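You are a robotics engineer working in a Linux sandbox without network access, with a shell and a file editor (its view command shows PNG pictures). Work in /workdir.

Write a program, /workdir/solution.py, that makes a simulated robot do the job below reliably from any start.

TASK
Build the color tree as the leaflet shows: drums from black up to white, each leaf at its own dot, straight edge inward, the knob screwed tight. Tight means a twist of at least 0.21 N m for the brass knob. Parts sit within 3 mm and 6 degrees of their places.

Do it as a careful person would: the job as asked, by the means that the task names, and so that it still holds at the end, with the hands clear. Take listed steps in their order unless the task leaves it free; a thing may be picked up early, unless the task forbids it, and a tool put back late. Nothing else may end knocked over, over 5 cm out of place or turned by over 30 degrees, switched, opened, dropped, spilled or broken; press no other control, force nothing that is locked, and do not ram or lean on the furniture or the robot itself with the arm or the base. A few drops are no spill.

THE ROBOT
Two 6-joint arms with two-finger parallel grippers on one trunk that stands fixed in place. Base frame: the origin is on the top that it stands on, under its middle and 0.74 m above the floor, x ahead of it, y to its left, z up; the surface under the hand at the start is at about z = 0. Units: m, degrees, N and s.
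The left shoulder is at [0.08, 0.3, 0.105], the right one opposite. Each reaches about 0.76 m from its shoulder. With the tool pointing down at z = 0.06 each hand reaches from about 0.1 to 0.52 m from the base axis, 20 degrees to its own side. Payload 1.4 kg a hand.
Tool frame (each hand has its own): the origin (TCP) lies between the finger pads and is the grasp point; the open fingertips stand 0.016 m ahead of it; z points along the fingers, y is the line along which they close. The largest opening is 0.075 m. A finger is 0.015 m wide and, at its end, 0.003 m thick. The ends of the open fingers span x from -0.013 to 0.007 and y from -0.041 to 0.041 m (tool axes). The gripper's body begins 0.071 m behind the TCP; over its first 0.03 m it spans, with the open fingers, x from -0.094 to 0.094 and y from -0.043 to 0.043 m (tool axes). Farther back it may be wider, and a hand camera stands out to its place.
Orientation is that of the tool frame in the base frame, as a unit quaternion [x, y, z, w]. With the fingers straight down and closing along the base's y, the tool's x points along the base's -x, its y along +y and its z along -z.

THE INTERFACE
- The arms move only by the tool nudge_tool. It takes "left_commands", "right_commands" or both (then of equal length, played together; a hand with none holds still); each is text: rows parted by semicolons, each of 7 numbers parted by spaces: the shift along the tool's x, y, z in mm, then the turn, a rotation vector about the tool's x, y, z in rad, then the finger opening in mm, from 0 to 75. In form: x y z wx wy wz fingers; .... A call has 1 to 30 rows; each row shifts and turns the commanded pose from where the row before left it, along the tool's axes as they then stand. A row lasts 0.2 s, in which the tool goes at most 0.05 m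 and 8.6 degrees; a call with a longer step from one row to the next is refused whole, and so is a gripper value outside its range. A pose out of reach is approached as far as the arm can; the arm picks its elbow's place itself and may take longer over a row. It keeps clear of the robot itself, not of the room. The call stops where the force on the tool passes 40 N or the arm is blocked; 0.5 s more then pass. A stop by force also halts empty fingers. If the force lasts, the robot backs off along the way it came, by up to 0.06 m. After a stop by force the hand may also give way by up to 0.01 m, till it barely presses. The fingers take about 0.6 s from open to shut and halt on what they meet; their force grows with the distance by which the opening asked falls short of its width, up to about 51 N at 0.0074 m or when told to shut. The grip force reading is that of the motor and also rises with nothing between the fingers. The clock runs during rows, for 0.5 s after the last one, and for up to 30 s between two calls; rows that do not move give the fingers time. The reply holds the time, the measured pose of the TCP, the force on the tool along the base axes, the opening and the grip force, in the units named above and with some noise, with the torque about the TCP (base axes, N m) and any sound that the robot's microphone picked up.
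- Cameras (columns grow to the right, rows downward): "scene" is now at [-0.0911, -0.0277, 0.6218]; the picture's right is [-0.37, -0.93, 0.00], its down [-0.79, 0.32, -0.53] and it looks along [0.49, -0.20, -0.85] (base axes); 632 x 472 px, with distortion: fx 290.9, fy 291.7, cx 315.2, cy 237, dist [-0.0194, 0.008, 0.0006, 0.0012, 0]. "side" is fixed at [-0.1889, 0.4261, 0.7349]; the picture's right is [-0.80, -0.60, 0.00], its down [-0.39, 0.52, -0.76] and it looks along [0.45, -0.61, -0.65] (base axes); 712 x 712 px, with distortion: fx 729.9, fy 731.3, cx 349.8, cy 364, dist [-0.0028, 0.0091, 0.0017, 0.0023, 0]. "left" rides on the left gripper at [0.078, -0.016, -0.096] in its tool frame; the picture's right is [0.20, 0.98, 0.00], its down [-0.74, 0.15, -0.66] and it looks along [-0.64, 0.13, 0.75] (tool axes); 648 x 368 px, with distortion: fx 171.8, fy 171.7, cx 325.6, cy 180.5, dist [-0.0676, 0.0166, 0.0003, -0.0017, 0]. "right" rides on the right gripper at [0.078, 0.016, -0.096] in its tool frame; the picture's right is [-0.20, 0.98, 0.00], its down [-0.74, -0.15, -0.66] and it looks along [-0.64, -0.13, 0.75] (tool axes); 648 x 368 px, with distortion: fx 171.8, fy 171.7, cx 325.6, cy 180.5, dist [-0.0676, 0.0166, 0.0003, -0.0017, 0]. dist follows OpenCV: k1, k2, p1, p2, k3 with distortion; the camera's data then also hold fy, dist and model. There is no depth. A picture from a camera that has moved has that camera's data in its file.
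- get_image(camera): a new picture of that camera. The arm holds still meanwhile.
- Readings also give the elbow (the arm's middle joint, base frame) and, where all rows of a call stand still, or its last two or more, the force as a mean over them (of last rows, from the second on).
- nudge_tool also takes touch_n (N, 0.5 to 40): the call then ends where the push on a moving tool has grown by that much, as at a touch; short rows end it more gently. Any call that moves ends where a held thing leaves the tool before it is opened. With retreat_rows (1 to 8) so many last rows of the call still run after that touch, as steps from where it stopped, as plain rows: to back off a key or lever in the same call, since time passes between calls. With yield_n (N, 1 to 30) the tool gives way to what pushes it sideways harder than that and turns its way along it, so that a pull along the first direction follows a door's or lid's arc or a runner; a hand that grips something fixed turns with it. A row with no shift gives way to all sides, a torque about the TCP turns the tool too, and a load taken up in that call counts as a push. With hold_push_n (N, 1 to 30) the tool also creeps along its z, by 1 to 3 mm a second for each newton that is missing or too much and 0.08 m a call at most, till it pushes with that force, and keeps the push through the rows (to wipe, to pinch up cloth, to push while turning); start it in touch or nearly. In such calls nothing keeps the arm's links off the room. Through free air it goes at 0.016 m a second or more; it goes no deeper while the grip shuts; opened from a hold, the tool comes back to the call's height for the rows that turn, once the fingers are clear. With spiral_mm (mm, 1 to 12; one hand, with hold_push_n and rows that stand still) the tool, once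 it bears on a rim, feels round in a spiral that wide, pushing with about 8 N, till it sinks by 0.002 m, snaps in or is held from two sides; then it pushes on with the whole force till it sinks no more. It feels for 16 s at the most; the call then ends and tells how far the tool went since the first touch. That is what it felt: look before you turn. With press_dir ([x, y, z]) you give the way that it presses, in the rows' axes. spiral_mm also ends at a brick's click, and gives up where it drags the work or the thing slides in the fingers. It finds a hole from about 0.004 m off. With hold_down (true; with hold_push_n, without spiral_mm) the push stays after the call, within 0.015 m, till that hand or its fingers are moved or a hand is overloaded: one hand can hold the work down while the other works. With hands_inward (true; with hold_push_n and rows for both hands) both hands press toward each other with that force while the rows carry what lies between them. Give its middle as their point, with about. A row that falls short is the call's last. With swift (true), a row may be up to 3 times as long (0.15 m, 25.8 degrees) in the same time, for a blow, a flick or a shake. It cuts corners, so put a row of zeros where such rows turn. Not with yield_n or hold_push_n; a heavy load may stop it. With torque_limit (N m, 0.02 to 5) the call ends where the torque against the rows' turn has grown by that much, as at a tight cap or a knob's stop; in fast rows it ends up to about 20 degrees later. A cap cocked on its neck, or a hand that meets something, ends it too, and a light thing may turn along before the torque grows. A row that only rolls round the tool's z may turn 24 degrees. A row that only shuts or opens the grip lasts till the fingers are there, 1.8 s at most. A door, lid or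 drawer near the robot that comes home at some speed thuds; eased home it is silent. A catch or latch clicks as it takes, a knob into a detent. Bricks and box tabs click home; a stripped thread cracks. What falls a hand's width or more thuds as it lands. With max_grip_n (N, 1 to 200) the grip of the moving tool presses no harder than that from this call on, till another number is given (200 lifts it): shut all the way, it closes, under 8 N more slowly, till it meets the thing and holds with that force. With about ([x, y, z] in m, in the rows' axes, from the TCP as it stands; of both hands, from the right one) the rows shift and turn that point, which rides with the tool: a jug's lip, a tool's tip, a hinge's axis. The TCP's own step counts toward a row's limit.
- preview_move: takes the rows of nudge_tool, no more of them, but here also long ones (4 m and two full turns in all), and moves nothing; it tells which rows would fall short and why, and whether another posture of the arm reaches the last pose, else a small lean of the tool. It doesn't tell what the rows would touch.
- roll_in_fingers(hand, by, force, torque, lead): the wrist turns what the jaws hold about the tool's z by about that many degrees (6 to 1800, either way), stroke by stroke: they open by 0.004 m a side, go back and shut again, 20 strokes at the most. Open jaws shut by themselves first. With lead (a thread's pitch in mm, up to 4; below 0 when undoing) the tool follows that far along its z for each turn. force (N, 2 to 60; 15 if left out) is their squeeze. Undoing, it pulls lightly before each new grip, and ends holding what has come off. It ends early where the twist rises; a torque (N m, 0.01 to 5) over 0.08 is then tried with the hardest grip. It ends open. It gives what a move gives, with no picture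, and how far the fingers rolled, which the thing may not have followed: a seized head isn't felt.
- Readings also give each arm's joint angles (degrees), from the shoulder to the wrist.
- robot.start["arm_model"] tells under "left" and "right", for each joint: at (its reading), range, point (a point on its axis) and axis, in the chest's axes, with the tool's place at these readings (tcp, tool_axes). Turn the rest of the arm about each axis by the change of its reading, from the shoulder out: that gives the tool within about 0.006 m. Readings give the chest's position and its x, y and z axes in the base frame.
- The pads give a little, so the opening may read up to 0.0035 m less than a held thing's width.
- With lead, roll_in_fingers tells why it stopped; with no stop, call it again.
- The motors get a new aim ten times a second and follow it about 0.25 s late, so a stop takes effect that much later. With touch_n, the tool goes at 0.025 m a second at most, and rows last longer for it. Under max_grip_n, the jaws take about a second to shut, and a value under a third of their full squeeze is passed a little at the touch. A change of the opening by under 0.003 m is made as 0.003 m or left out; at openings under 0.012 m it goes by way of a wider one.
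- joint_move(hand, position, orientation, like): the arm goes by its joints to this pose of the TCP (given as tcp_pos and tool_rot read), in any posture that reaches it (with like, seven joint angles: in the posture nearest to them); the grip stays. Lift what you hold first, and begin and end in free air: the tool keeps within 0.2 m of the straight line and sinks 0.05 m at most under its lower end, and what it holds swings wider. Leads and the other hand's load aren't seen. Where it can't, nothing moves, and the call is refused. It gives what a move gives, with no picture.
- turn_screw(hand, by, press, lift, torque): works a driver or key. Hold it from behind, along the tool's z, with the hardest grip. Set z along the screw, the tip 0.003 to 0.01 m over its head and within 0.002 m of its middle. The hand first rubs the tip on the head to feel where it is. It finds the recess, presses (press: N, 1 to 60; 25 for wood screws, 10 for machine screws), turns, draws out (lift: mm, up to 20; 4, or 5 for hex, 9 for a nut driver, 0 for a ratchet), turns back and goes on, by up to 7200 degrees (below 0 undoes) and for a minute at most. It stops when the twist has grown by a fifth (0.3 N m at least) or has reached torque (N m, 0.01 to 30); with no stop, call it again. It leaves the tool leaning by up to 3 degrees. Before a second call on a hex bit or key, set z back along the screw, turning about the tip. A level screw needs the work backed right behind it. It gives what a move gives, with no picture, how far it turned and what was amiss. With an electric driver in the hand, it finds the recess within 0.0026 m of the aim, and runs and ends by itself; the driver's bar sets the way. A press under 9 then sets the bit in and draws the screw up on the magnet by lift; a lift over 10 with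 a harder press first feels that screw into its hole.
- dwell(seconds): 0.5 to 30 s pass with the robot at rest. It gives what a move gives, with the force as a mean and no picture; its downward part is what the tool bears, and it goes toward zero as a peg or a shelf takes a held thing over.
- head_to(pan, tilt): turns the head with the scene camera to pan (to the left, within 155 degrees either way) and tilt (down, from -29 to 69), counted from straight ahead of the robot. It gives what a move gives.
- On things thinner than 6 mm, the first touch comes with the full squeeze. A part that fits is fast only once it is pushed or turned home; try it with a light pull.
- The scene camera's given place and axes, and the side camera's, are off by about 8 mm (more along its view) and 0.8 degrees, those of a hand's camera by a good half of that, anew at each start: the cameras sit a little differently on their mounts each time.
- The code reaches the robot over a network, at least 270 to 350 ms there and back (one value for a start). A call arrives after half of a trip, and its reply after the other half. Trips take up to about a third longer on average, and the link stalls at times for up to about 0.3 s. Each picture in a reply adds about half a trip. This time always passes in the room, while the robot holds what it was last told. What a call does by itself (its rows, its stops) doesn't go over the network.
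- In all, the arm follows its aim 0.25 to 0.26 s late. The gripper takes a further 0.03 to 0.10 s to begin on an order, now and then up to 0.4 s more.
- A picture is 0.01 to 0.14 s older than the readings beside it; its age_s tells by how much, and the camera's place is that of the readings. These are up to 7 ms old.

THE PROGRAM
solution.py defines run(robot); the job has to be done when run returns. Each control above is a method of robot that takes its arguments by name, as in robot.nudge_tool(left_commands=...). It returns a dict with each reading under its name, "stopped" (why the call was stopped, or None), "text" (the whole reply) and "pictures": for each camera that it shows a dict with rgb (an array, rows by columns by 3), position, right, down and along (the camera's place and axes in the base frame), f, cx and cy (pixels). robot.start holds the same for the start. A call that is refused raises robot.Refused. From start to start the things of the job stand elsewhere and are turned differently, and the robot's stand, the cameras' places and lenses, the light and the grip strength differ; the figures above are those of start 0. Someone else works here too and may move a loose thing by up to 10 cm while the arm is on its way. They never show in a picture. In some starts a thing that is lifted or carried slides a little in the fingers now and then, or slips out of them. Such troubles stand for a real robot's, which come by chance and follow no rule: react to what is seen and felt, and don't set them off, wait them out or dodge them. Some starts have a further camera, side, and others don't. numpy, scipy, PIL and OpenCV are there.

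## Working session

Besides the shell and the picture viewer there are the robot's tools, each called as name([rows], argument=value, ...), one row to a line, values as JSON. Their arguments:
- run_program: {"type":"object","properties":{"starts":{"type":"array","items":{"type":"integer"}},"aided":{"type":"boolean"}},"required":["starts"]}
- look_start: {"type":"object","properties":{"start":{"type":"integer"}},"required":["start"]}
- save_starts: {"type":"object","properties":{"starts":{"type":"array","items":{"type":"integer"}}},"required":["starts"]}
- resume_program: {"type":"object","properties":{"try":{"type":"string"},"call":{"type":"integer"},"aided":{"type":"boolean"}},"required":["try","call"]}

Start 0 reads:
time_s: 0.0
left_tcp_pos: [0.3999, 0.2947, 0.109]
left_tool_rot: [-0.002, 1.0, -0.005, 0.0]
left_contact_force: [-0.3, -0.9, 0.5]
left_moment: [0.0, 0.02, -0.01]
left_gripper_width: 0.075
left_grip_force: 0.2
left_joint angles: [0.5, 25.0, 0.0, 77.6, 77.4, 89.4, 0.7]
left_elbow: [0.1918, 0.2989, 0.344]
right_tcp_pos: [0.1621, -0.5419, 0.1283]
right_tool_rot: [0.003, 1.0, -0.015, 0.009]
right_contact_force: [-0.9, 0.0, -0.8]
right_moment: [0.01, -0.01, 0.03]
right_gripper_width: 0.075
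right_grip_force: 0.0
right_joint angles: [-58.9, 0.5, 0.0, 103.2, 74.3, 90.0, -58.6]
right_elbow: [0.0722, -0.319, 0.369]
chest position: [0.0, -0.0001, 0.105]
chest axes: [[1.0, 0.0, 0.0], [0.0, 1.0, 0.0], [0.0, 0.0, 1.0]]
head pan, tilt: [-21.9, 58.2]
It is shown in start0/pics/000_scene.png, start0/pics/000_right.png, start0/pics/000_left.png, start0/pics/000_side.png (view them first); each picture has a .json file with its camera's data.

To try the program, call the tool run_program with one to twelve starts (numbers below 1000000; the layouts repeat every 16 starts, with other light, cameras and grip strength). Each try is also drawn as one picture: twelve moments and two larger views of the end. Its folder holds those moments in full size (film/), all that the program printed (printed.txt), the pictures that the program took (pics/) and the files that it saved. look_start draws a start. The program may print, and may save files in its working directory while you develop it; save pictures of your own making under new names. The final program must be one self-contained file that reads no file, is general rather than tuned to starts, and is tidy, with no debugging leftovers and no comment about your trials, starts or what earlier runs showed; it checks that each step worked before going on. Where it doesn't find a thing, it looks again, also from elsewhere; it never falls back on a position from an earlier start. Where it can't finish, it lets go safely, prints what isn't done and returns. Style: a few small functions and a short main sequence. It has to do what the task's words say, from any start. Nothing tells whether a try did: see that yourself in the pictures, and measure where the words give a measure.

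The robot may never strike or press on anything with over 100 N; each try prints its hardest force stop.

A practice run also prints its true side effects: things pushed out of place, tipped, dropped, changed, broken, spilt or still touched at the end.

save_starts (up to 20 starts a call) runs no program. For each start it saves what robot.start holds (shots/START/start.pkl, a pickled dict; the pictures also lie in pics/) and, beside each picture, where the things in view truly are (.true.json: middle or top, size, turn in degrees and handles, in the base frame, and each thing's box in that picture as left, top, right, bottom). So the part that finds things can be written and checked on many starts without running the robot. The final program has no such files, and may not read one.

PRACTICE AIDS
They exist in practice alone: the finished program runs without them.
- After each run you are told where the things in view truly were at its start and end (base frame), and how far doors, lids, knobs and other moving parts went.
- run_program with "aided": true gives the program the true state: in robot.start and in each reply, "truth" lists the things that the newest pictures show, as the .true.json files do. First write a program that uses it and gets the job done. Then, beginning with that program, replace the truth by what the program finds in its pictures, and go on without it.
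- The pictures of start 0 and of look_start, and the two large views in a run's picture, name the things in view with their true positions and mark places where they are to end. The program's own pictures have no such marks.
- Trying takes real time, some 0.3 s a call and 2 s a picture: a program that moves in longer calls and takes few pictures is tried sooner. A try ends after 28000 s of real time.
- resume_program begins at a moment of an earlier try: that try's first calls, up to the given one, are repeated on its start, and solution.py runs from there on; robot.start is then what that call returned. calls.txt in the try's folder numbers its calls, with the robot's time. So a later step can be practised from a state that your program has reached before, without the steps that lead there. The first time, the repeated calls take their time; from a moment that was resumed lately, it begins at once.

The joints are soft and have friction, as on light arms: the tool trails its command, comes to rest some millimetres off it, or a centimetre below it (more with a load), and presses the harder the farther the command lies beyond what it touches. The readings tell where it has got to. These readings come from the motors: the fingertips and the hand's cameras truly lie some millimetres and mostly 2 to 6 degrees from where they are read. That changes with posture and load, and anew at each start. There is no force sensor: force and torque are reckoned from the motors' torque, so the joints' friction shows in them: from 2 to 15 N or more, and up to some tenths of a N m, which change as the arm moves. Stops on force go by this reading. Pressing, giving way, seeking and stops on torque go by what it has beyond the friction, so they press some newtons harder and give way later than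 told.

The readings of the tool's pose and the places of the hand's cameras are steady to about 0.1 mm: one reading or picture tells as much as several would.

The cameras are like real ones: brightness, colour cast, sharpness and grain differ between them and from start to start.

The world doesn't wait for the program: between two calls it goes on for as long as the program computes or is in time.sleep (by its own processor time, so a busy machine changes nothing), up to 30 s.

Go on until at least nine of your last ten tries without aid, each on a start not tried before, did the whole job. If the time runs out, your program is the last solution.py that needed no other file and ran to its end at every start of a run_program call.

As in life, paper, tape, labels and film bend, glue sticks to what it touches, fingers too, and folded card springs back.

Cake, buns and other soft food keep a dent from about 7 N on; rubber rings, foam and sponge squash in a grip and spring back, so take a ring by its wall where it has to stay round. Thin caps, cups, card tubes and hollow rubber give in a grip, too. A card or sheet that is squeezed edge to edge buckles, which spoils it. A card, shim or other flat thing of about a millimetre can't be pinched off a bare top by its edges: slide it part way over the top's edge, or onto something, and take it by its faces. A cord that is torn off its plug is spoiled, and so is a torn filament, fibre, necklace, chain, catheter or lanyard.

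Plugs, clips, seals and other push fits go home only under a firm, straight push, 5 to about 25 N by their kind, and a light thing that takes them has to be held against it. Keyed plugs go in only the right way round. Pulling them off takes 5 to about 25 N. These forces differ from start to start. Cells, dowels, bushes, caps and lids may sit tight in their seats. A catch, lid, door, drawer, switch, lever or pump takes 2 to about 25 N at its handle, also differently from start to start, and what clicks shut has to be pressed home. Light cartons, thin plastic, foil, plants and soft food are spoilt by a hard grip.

```bash
cd /workdir; ls -laR . | head -60; nproc; free -g; python3 -c "import cv2, numpy, scipy; print(cv2.__version__, numpy.__version__, scipy.__version__)"
```

```text
.:
total 16
drwxr-xr-x  4 agent agent 4096 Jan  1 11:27 .
drwxr-xr-x 22 root  root  4096 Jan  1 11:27 ..
drwxr-xr-x  2 agent agent 4096 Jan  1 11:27 pics
drwxr-xr-x  3 agent agent 4096 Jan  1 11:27 start0

./pics:
total 8
drwxr-xr-x 2 agent agent 4096 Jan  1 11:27 .
drwxr-xr-x 4 agent agent 4096 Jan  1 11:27 ..

./start0:
total 12
drwxr-xr-x 3 agent agent 4096 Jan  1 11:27 .
drwxr-xr-x 4 agent agent 4096 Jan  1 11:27 ..
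drwxr-xr-x 2 agent agent 4096 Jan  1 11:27 pics

./start0/pics:
total 1712
drwxr-xr-x 2 agent agent   4096 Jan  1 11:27 .
drwxr-xr-x 3 agent agent   4096 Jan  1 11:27 ..
-rw-r--r-- 1 agent agent    276 Jan  1  1970 000_left.json
-rw-r--r-- 1 agent agent 300040 Jan  1  1970 000_left.png
-rw-r--r-- 1 agent agent    280 Jan  1  1970 000_right.json
-rw-r--r-- 1 agent agent 309108 Jan  1  1970 000_right.png
-rw-r--r-- 1 agent agent    277 Jan  1  1970 000_scene.json
-rw-r--r-- 1 agent agent 456401 Jan  1  1970 000_scene.png
-rw-r--r-- 1 agent agent    278 Jan  1  1970 000_side.json
-rw-r--r-- 1 agent agent 655240 Jan  1  1970 000_side.png
2
               total        used        free      shared  buff/cache   available
Mem:               3           0           3           0           0           3
Swap:              0           0           0
4.12.0 2.3.5 1.16.1
```

View /workdir/start0/pics/000_scene.png

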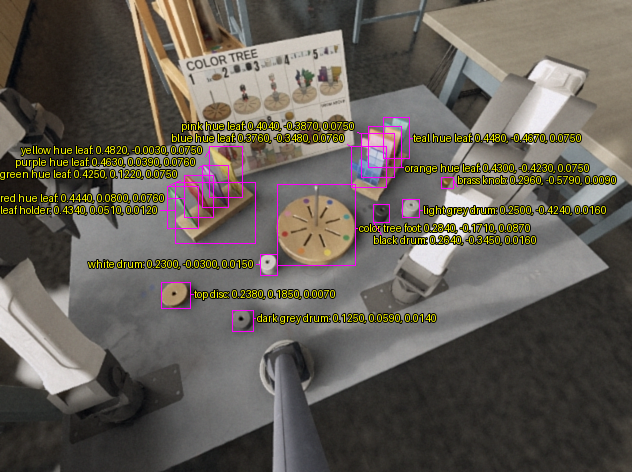

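View /workdir/start0/pics/000_side.png

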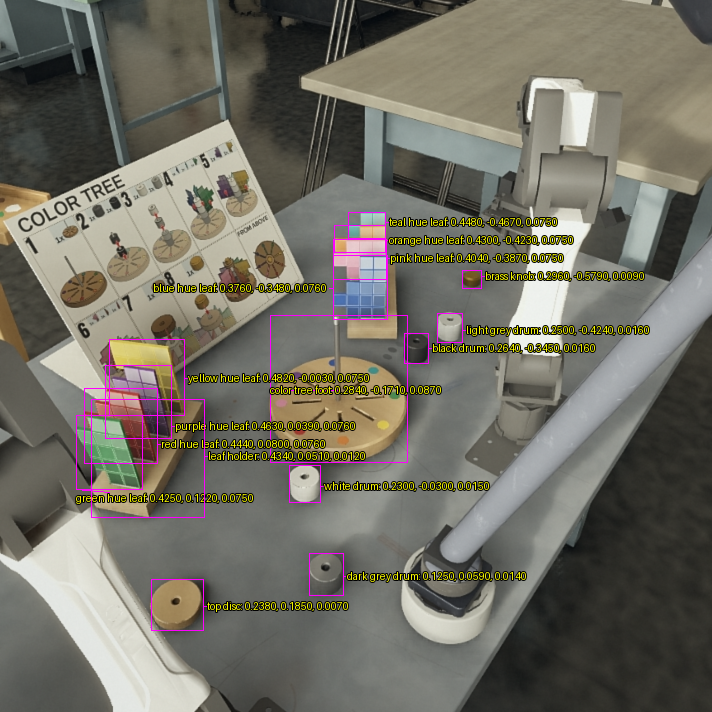

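View /workdir/start0/pics/000_left.png

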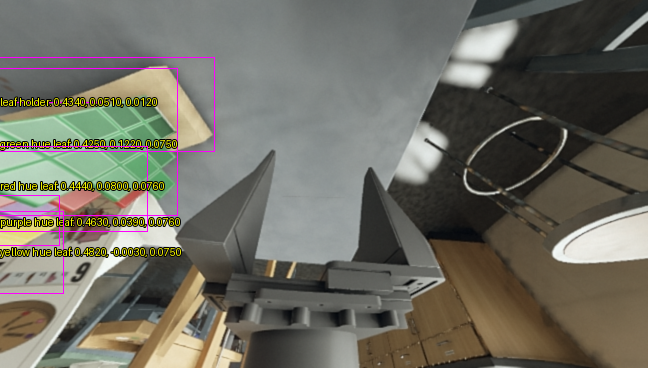

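View /workdir/start0/pics/000_right.png

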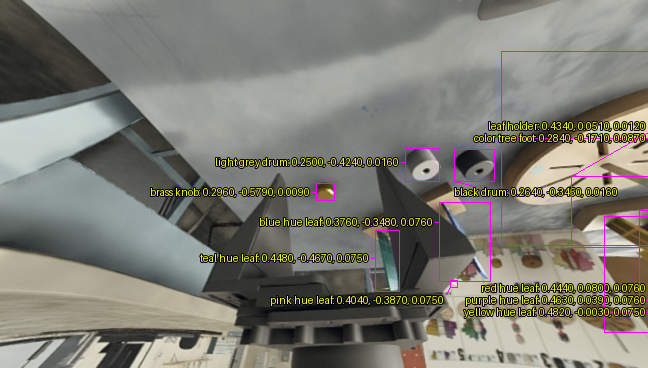

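save_starts(starts=[0,1,2,3,4,5,6,7,8,9,10,11,12,13,14,15])

```text
shots/0: start.pkl, pics/000_scene.true.json, pics/000_right.true.json, pics/000_left.true.json, pics/000_side.true.json
shots/1: start.pkl, pics/000_scene.true.json, pics/000_right.true.json, pics/000_left.true.json, pics/000_side.true.json
shots/2: start.pkl, pics/000_scene.true.json, pics/000_right.true.json, pics/000_left.true.json, pics/000_side.true.json
shots/3: start.pkl, pics/000_scene.true.json, pics/000_right.true.json, pics/000_left.true.json, pics/000_side.true.json
shots/4: start.pkl, pics/000_scene.true.json, pics/000_right.true.json, pics/000_left.true.json, pics/000_side.true.json
shots/5: start.pkl, pics/000_scene.true.json, pics/000_right.true.json, pics/000_left.true.json, pics/000_side.true.json
shots/6: start.pkl, pics/000_scene.true.json, pics/000_right.true.json, pics/000_left.true.json, pics/000_side.true.json
shots/7: start.pkl, pics/000_scene.true.json, pics/000_right.true.json, pics/000_left.true.json, pics/000_side.true.json
shots/8: start.pkl, pics/000_scene.true.json, pics/000_right.true.json, pics/000_left.true.json, pics/000_side.true.json
shots/9: start.pkl, pics/000_scene.true.json, pics/000_right.true.json, pics/000_left.true.json, pics/000_side.true.json
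shots/10: start.pkl, pics/000_scene.true.json, pics/000_right.true.json, pics/000_left.true.json, pics/000_side.true.json
shots/11: start.pkl, pics/000_scene.true.json, pics/000_right.true.json, pics/000_left.true.json, pics/000_side.true.json
shots/12: start.pkl, pics/000_scene.true.json, pics/000_right.true.json, pics/000_left.true.json, pics/000_side.true.json
shots/13: start.pkl, pics/000_scene.true.json, pics/000_right.true.json, pics/000_left.true.json, pics/000_side.true.json
shots/14: start.pkl, pics/000_scene.true.json, pics/000_right.true.json, pics/000_left.true.json, pics/000_side.true.json
shots/15: start.pkl, pics/000_scene.true.json, pics/000_right.true.json, pics/000_left.true.json, pics/000_side.true.json
```

```bash
cd /workdir; cat start0/pics/*.json; ls -R shots | head -40
```

```text
{"position": [0.3218, 0.2794, 0.2062], "right": [-0.204, 0.9789, -0.0093], "down": [0.7382, 0.1601, 0.6554], "along": [0.643, 0.1269, -0.7553], "f": 171.8, "cx": 325.6, "cy": 180.5, "fy": 171.7, "dist": [-0.0676, 0.0166, 0.0003, -0.0017, 0], "model": "radial", "age_s": 0.027}{"position": [0.0821, -0.5229, 0.2224], "right": [0.2107, 0.9772, -0.0243], "down": [0.7263, -0.1398, 0.6729], "along": [0.6543, -0.1594, -0.7392], "f": 171.8, "cx": 325.6, "cy": 180.5, "fy": 171.7, "dist": [-0.0676, 0.0166, 0.0003, -0.0017, 0], "model": "radial", "age_s": 0.031}{"position": [-0.0911, -0.0277, 0.6218], "right": [-0.3727, -0.928, 0.0], "down": [-0.7884, 0.3166, -0.5274], "along": [0.4894, -0.1966, -0.8496], "f": 290.9, "cx": 315.2, "cy": 237.0, "fy": 291.7, "dist": [-0.0194, 0.008, 0.0006, 0.0012, 0], "model": "radial", "age_s": 0.031}{"position": [-0.1889, 0.4261, 0.7349], "right": [-0.8004, -0.5995, 0.0], "down": [-0.3917, 0.5229, -0.7571], "along": [0.4539, -0.6059, -0.6533], "f":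 729.9, "cx": 349.8, "cy": 364.0, "fy": 731.3, "dist": [-0.0028, 0.0091, 0.0017, 0.0023, 0], "model": "radial", "age_s": 0.106}shots:
0
1
10
11
12
13
14
15
2
3
4
5
6
7
8
9

shots/0:
pics
start.pkl

shots/0/pics:
000_left.json
000_left.png
000_left.true.json
000_right.json
000_right.png
000_right.true.json
000_scene.json
000_scene.png
000_scene.true.json
000_side.json
000_side.png
000_side.true.json

shots/1:
pics
start.pkl
```

```bash
cd /workdir; cat shots/0/pics/000_scene.true.json; echo; python3 -c "
import pickle
s=pickle.load(open('shots/0/start.pkl','rb'))
for k,v in s.items():
    if k=='pictures':
        for c,p in v.items(): print(c,{a:(b if a!='rgb' else b.shape) for a,b in p.items()})
    else: print(k,repr(v))
"
```

```text
{"time_s": 0.0, "things": [{"name": "color tree foot", "centre": [0.284, -0.171, 0.087], "size": [0.196, 0.196, 0.173], "yaw": 177.0, "tilt": 0, "foot_top_z": [0.0, 0.173], "box": [277, 184, 355, 265]}, {"name": "black drum", "centre": [0.264, -0.345, 0.016], "size": [0.038, 0.038, 0.031], "yaw": 128.0, "tilt": 0, "foot_top_z": [0.0, 0.031], "box": [373, 204, 389, 222]}, {"name": "dark grey drum", "centre": [0.125, 0.059, 0.014], "size": [0.038, 0.038, 0.028], "yaw": 165.0, "tilt": 0, "foot_top_z": [0.0, 0.028], "box": [232, 310, 253, 331]}, {"name": "light grey drum", "centre": [0.25, -0.424, 0.016], "size": [0.038, 0.038, 0.032], "yaw": 37.0, "tilt": 0, "foot_top_z": [0.0, 0.032], "box": [402, 199, 419, 217]}, {"name": "white drum", "centre": [0.23, -0.03, 0.015], "size": [0.038, 0.038, 0.029], "yaw": 175.0, "tilt": 0, "foot_top_z": [0.0, 0.029], "box": [260, 254, 277, 275]}, {"name": "green hue leaf", "centre": [0.425, 0.122, 0.075], "size": [0.084, 0.004, 0.132], "yaw": 24.0, "tilt": 1, "foot_top_z": [0.008, 0.142], "box": [167, 186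, 198, 228]}, {"name": "red hue leaf", "centre": [0.444, 0.08, 0.076], "size": [0.084, 0.004, 0.132], "yaw": 24.0, "tilt": 0, "foot_top_z": [0.01, 0.142], "box": [184, 175, 213, 217]}, {"name": "purple hue leaf", "centre": [0.463, 0.039, 0.076], "size": [0.084, 0.004, 0.132], "yaw": 24.0, "tilt": 0, "foot_top_z": [0.01, 0.142], "box": [202, 165, 228, 207]}, {"name": "yellow hue leaf", "centre": [0.482, -0.003, 0.075], "size": [0.084, 0.004, 0.132], "yaw": 24.0, "tilt": 1, "foot_top_z": [0.008, 0.142], "box": [209, 146, 242, 197]}, {"name": "blue hue leaf", "centre": [0.376, -0.348, 0.076], "size": [0.084, 0.004, 0.132], "yaw": 35.0, "tilt": 0, "foot_top_z": [0.01, 0.142], "box": [351, 146, 386, 187]}, {"name": "pink hue leaf", "centre": [0.404, -0.387, 0.075], "size": [0.084, 0.004, 0.132], "yaw": 34.0, "tilt": 1, "foot_top_z": [0.008, 0.142], "box": [361, 133, 394, 177]}, {"name": "orange hue leaf", "centre": [0.43, -0.423, 0.075], "size": [0.084, 0.004, 0.132], "yaw": 35.0, "tilt": 1, "foot_top_z": [0.008, 0.142], "box": [368, 126, 401, 167]}, {"name": "teal hue leaf", "centre": [0.448, -0.467, 0.075], "size": [0.063, 0.004, 0.132], "yaw": 35.0, "tilt": 1, "foot_top_z": [0.009, 0.142], "box": [383, 117, 409, 158]}, {"name": "top disc", "centre": [0.238, 0.185, 0.007], "size": [0.056, 0.056, 0.014], "yaw": -54.0, "tilt": 0, "foot_top_z": [0.0, 0.014], "box": [161, 282, 190, 308]}, {"name": "brass knob", "centre": [0.296, -0.579, 0.009], "size": [0.032, 0.032, 0.018], "yaw": 91.0, "tilt": 0, "foot_top_z": [0.0, 0.018], "box": [441, 177, 453, 188]}, {"name": "leaf holder", "centre": [0.434, 0.051, 0.012], "size": [0.19, 0.08, 0.024], "yaw": -66.0, "tilt": 0, "foot_top_z": [0.0, 0.024], "box": [175, 182, 255, 243]}]}
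stopped None
text 'time_s: 0.0\nleft_tcp_pos: [0.3999, 0.2947, 0.109]\nleft_tool_rot: [-0.002, 1.0, -0.005, 0.0]\nleft_contact_force: [-0.3, -0.9, 0.5]\nleft_moment: [0.0, 0.02, -0.01]\nleft_gripper_width: 0.075\nleft_grip_force: 0.2\nleft_joint angles: [0.5, 25.0, 0.0, 77.6, 77.4, 89.4, 0.7]\nleft_elbow: [0.1918, 0.2989, 0.344]\nright_tcp_pos: [0.1621, -0.5419, 0.1283]\nright_tool_rot: [0.003, 1.0, -0.015, 0.009]\nright_contact_force: [-0.9, 0.0, -0.8]\nright_moment: [0.01, -0.01, 0.03]\nright_gripper_width: 0.075\nright_grip_force: 0.0\nright_joint angles: [-58.9, 0.5, 0.0, 103.2, 74.3, 90.0, -58.6]\nright_elbow: [0.0722, -0.319, 0.369]\nchest position: [0.0, -0.0001, 0.105]\nchest axes: [[1.0, 0.0, 0.0], [0.0, 1.0, 0.0], [0.0, 0.0, 1.0]]\nhead pan, tilt: [-21.9, 58.2]'
time_s 0.0
left_tcp_pos [0.3999, 0.2947, 0.109]
left_tool_rot [-0.002, 1.0, -0.005, 0.0]
left_contact_force [-0.3, -0.9, 0.5]
left_moment [0.0, 0.02, -0.01]
left_gripper_width 0.075
left_grip_force 0.2
left_joint angles [0.5, 25.0, 0.0, 77.6, 77.4, 89.4, 0.7]
left_elbow [0.1918, 0.2989, 0.344]
right_tcp_pos [0.1621, -0.5419, 0.1283]
right_tool_rot [0.003, 1.0, -0.015, 0.009]
right_contact_force [-0.9, 0.0, -0.8]
right_moment [0.01, -0.01, 0.03]
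right_gripper_width 0.075
right_grip_force 0.0
right_joint angles [-58.9, 0.5, 0.0, 103.2, 74.3, 90.0, -58.6]
right_elbow [0.0722, -0.319, 0.369]
chest position [0.0, -0.0001, 0.105]
chest axes [[1.0, 0.0, 0.0], [0.0, 1.0, 0.0], [0.0, 0.0, 1.0]]
head pan, tilt [-21.9, 58.2]
scene {'position': array([-0.0911, -0.0277,  0.6218]), 'right': array([-0.3727, -0.928 ,  0.    ]), 'down': array([-0.7884,  0.3166, -0.5274]), 'along': array([ 0.4894, -0.1966, -0.8496]), 'f': 290.9, 'cx': 315.2, 'cy': 237.0, 'fy': 291.7, 'dist': array([-0.0194,  0.008 ,  0.0006,  0.0012,  0.    ]), 'model': 'radial', 'age_s': 0.031, 'rgb': (472, 632, 3)}
right {'position': array([ 0.0821, -0.5229,  0.2224]), 'right': array([ 0.2107,  0.9772, -0.0243]), 'down': array([ 0.7263, -0.1398,  0.6729]), 'along': array([ 0.6543, -0.1594, -0.7392]), 'f': 171.8, 'cx': 325.6, 'cy': 180.5, 'fy': 171.7, 'dist': array([-0.0676,  0.0166,  0.0003, -0.0017,  0.    ]), 'model': 'radial', 'age_s': 0.031, 'rgb': (368, 648, 3)}
left {'position': array([0.3218, 0.2794, 0.2062]), 'right': array([-0.204 ,  0.9789, -0.0093]), 'down': array([0.7382, 0.1601, 0.6554]), 'along': array([ 0.643 ,  0.1269, -0.7553]), 'f': 171.8, 'cx': 325.6, 'cy': 180.5, 'fy': 171.7, 'dist': array([-0.0676,  0.0166,  0.0003, -0.0017,  0.    ]), 'model': 'radial', 'age_s': 0.027, 'rgb': (368, 648, 3)}
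side {'position': array([-0.1889,  0.4261,  0.7349]), 'right': array([-0.8004, -0.5995,  0.    ]), 'down': array([-0.3917,  0.5229, -0.7571]), 'along': array([ 0.4539, -0.6059, -0.6533]), 'f': 729.9, 'cx': 349.8, 'cy': 364.0, 'fy': 731.3, 'dist': array([-0.0028,  0.0091,  0.0017,  0.0023,  0.    ]), 'model': 'radial', 'age_s': 0.106, 'rgb': (712, 712, 3)}
arm_model {'left': {'at': [0.47, 24.99, 0.0, 77.59, 77.37, 89.43, 0.65], 'range': [[-148.0, 173.0], [-88.0, 118.0], [0.0, 0.0], [2.0, 175.0], [-88.0, 88.0], [2.0, 178.0], [-118.0, 118.0]], 'point': [[0.06, 0.3, -0.0409], [0.08, 0.2998, 0.0], [0.08, 0.2998, 0.0], [0.1915, 0.2989, 0.2393], [0.4437, 0.2968, 0.2445], [0.4833, 0.2965, 0.1706], [0.4438, 0.2965, 0.1352]], 'axis': [[0.0, 0.0, -1.0], [0.0082, 1.0, 0.0], [0.0, 0.0, 0.0], [0.0082, 1.0, 0.0], [0.0082, 1.0, 0.0], [1.0, -0.0082, 0.0009], [-0.0009, 0.01, 1.0]], 'slides': [False, False, False, False, False, False, False], 'tcp': [0.3999, 0.295, 0.0042], 'tool_axes': [[-1.0, -0.0032, -0.0008], [-0.0032, 0.9999, -0.01], [0.0009, -0.01, -1.0]]}, 'right': {'at': [-58.86, 0.54, 0.0, 103.21, 74.32, 90.03, -58.56], 'range': [[-148.0, 173.0], [-88.0, 118.0], [0.0, 0.0], [2.0, 175.0], [-88.0, 88.0], [2.0, 178.0], [-118.0, 118.0]], 'point': [[0.06, -0.3, -0.0409], [0.0704, -0.3171, 0.0], [0.0704, -0.3171, 0.0], [0.0716, -0.3192, 0.264], [0.2021, -0.5351, 0.2641], [0.2237, -0.5711, 0.1915], [0.2039, -0.5383, 0.1548]], 'axis': [[0.0, 0.0, 1.0], [0.8559, 0.5171, 0.0], [0.0, 0.0, 0.0], [0.8559, 0.5171, 0.0], [0.8559, 0.5171, 0.0], [-0.5168, 0.8555, -0.0337], [0.017, -0.0291, -0.9994]], 'slides': [False, False, False, False, False, False, False], 'tcp': [0.1622, -0.5419, 0.0232], 'tool_axes': [[-0.9998, 0.0051, -0.0171], [0.0056, 0.9996, -0.029], [0.017, -0.0291, -0.9994]]}}
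```

```bash
cd /workdir; mkdir -p v; python3 -c "
import cv2
im=cv2.imread('shots/0/pics/000_side.png')
cv2.imwrite('v/a.png',cv2.resize(im[100:420,0:330],None,fx=4,fy=4,interpolation=cv2.INTER_CUBIC))
cv2.imwrite('v/b.png',cv2.resize(im[190:650,50:510],None,fx=3,fy=3,interpolation=cv2.INTER_CUBIC))
"
```

```text
(no output)
```

View /workdir/v/a.png

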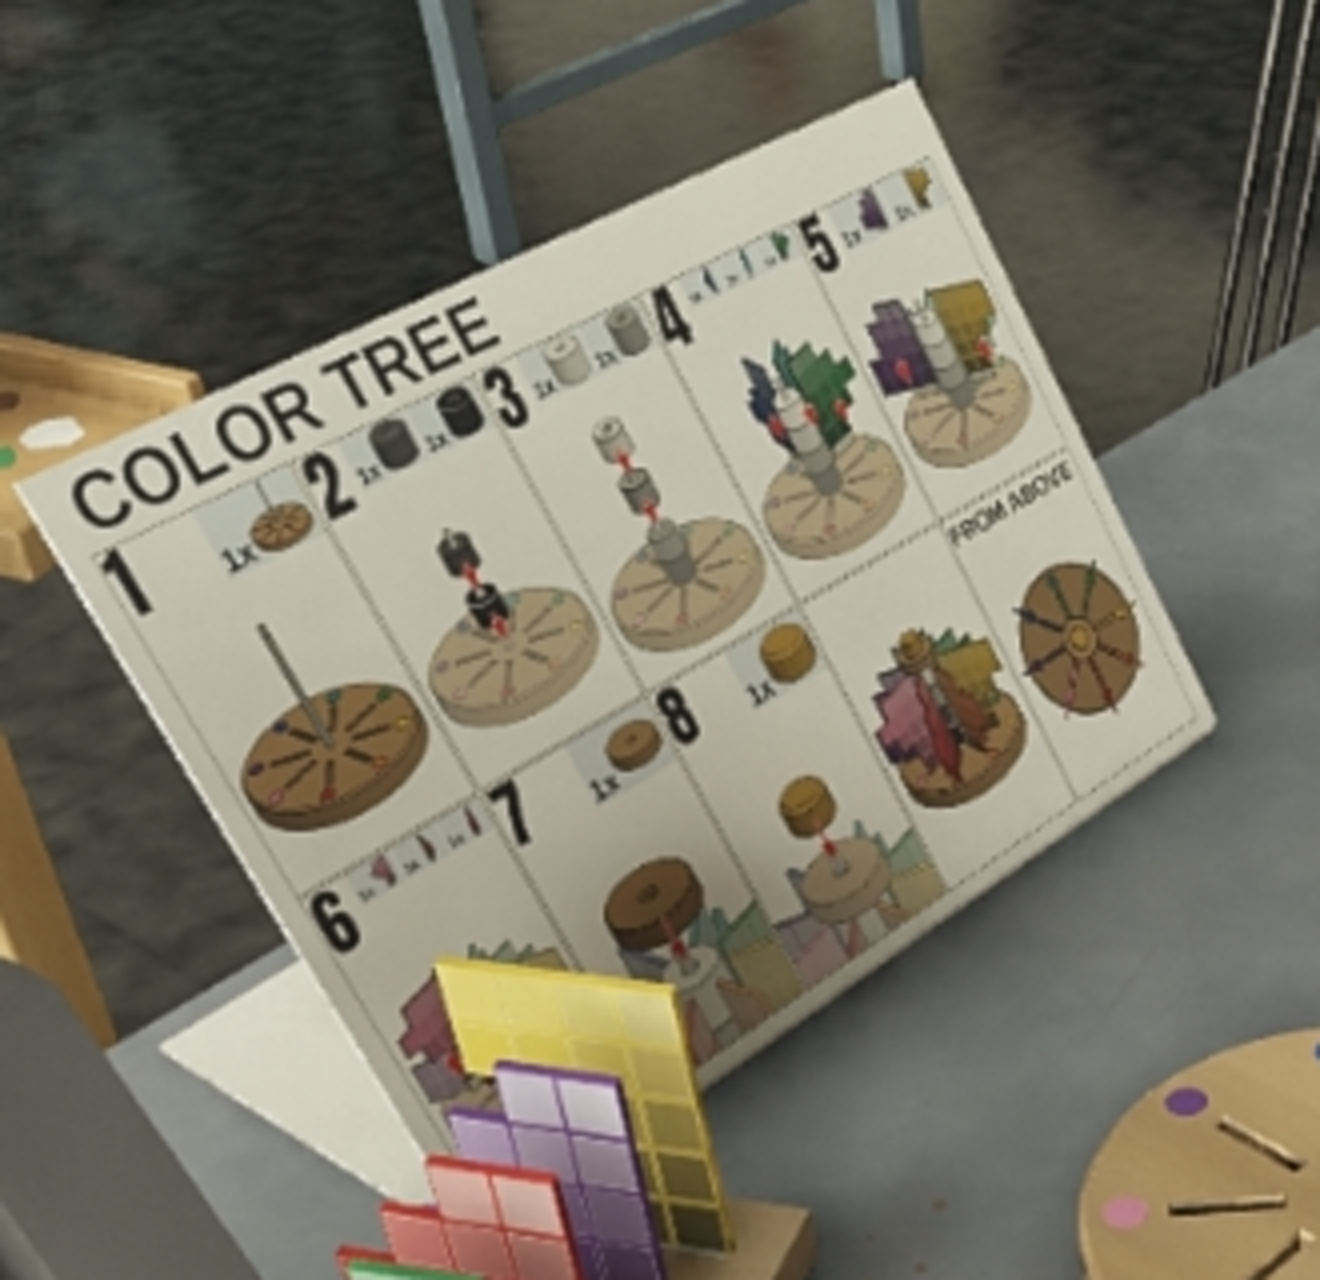

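View /workdir/v/b.png

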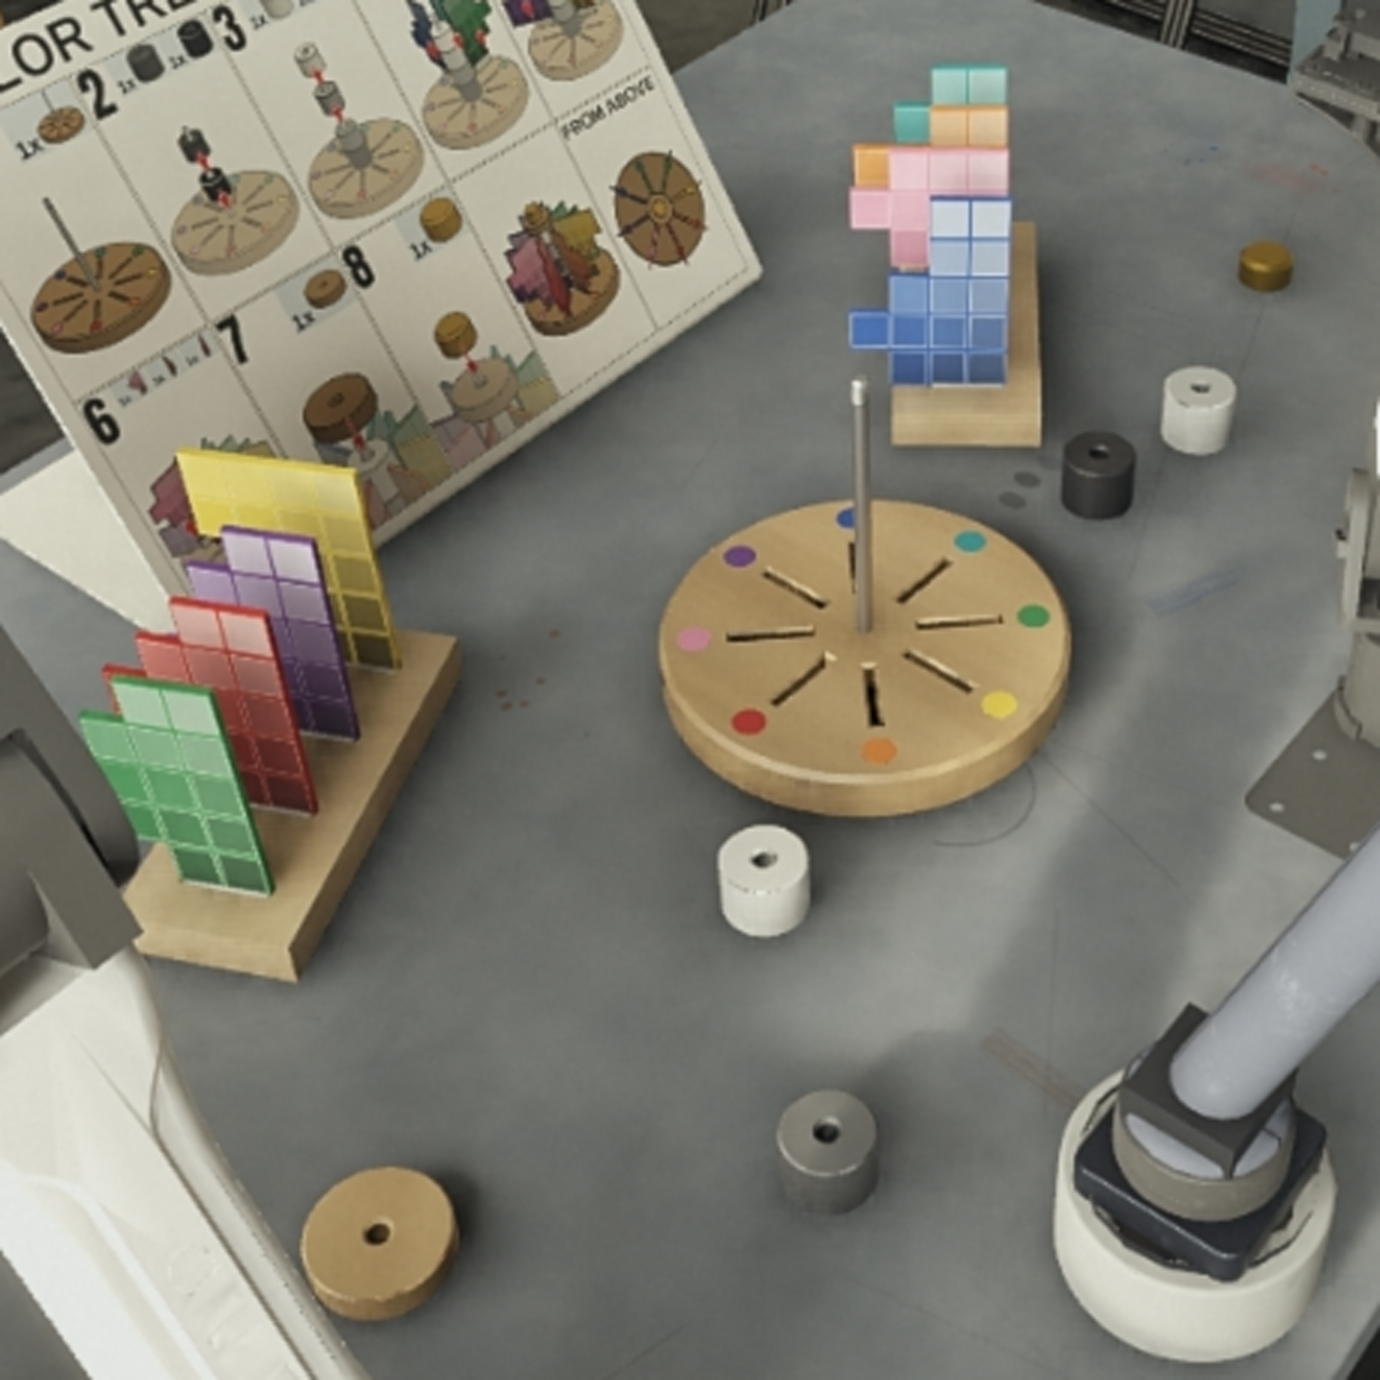

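```bash
cd /workdir; python3 -c "
import cv2, numpy as np
for g in range(4):
    ims=[]
    for s in range(4*g,4*g+4):
        im=cv2.imread(f'shots/{s}/pics/000_scene.png')
        print(s,im.shape)
        im=cv2.resize(im,(790,590),interpolation=cv2.INTER_CUBIC)
        cv2.putText(im,str(s),(10,30),0,1,(0,255,255),2)
        ims.append(im)
    cv2.imwrite(f'v/g{g}.png',np.vstack([np.hstack(ims[:2]),np.hstack(ims[2:])]))
"
```

```text
0 (472, 632, 3)
1 (472, 632, 3)
2 (472, 632, 3)
3 (472, 632, 3)
4 (472, 632, 3)
5 (472, 632, 3)
6 (472, 632, 3)
7 (472, 632, 3)
8 (472, 632, 3)
9 (472, 632, 3)
10 (472, 632, 3)
11 (472, 632, 3)
12 (472, 632, 3)
13 (472, 632, 3)
14 (472, 632, 3)
15 (472, 632, 3)
```

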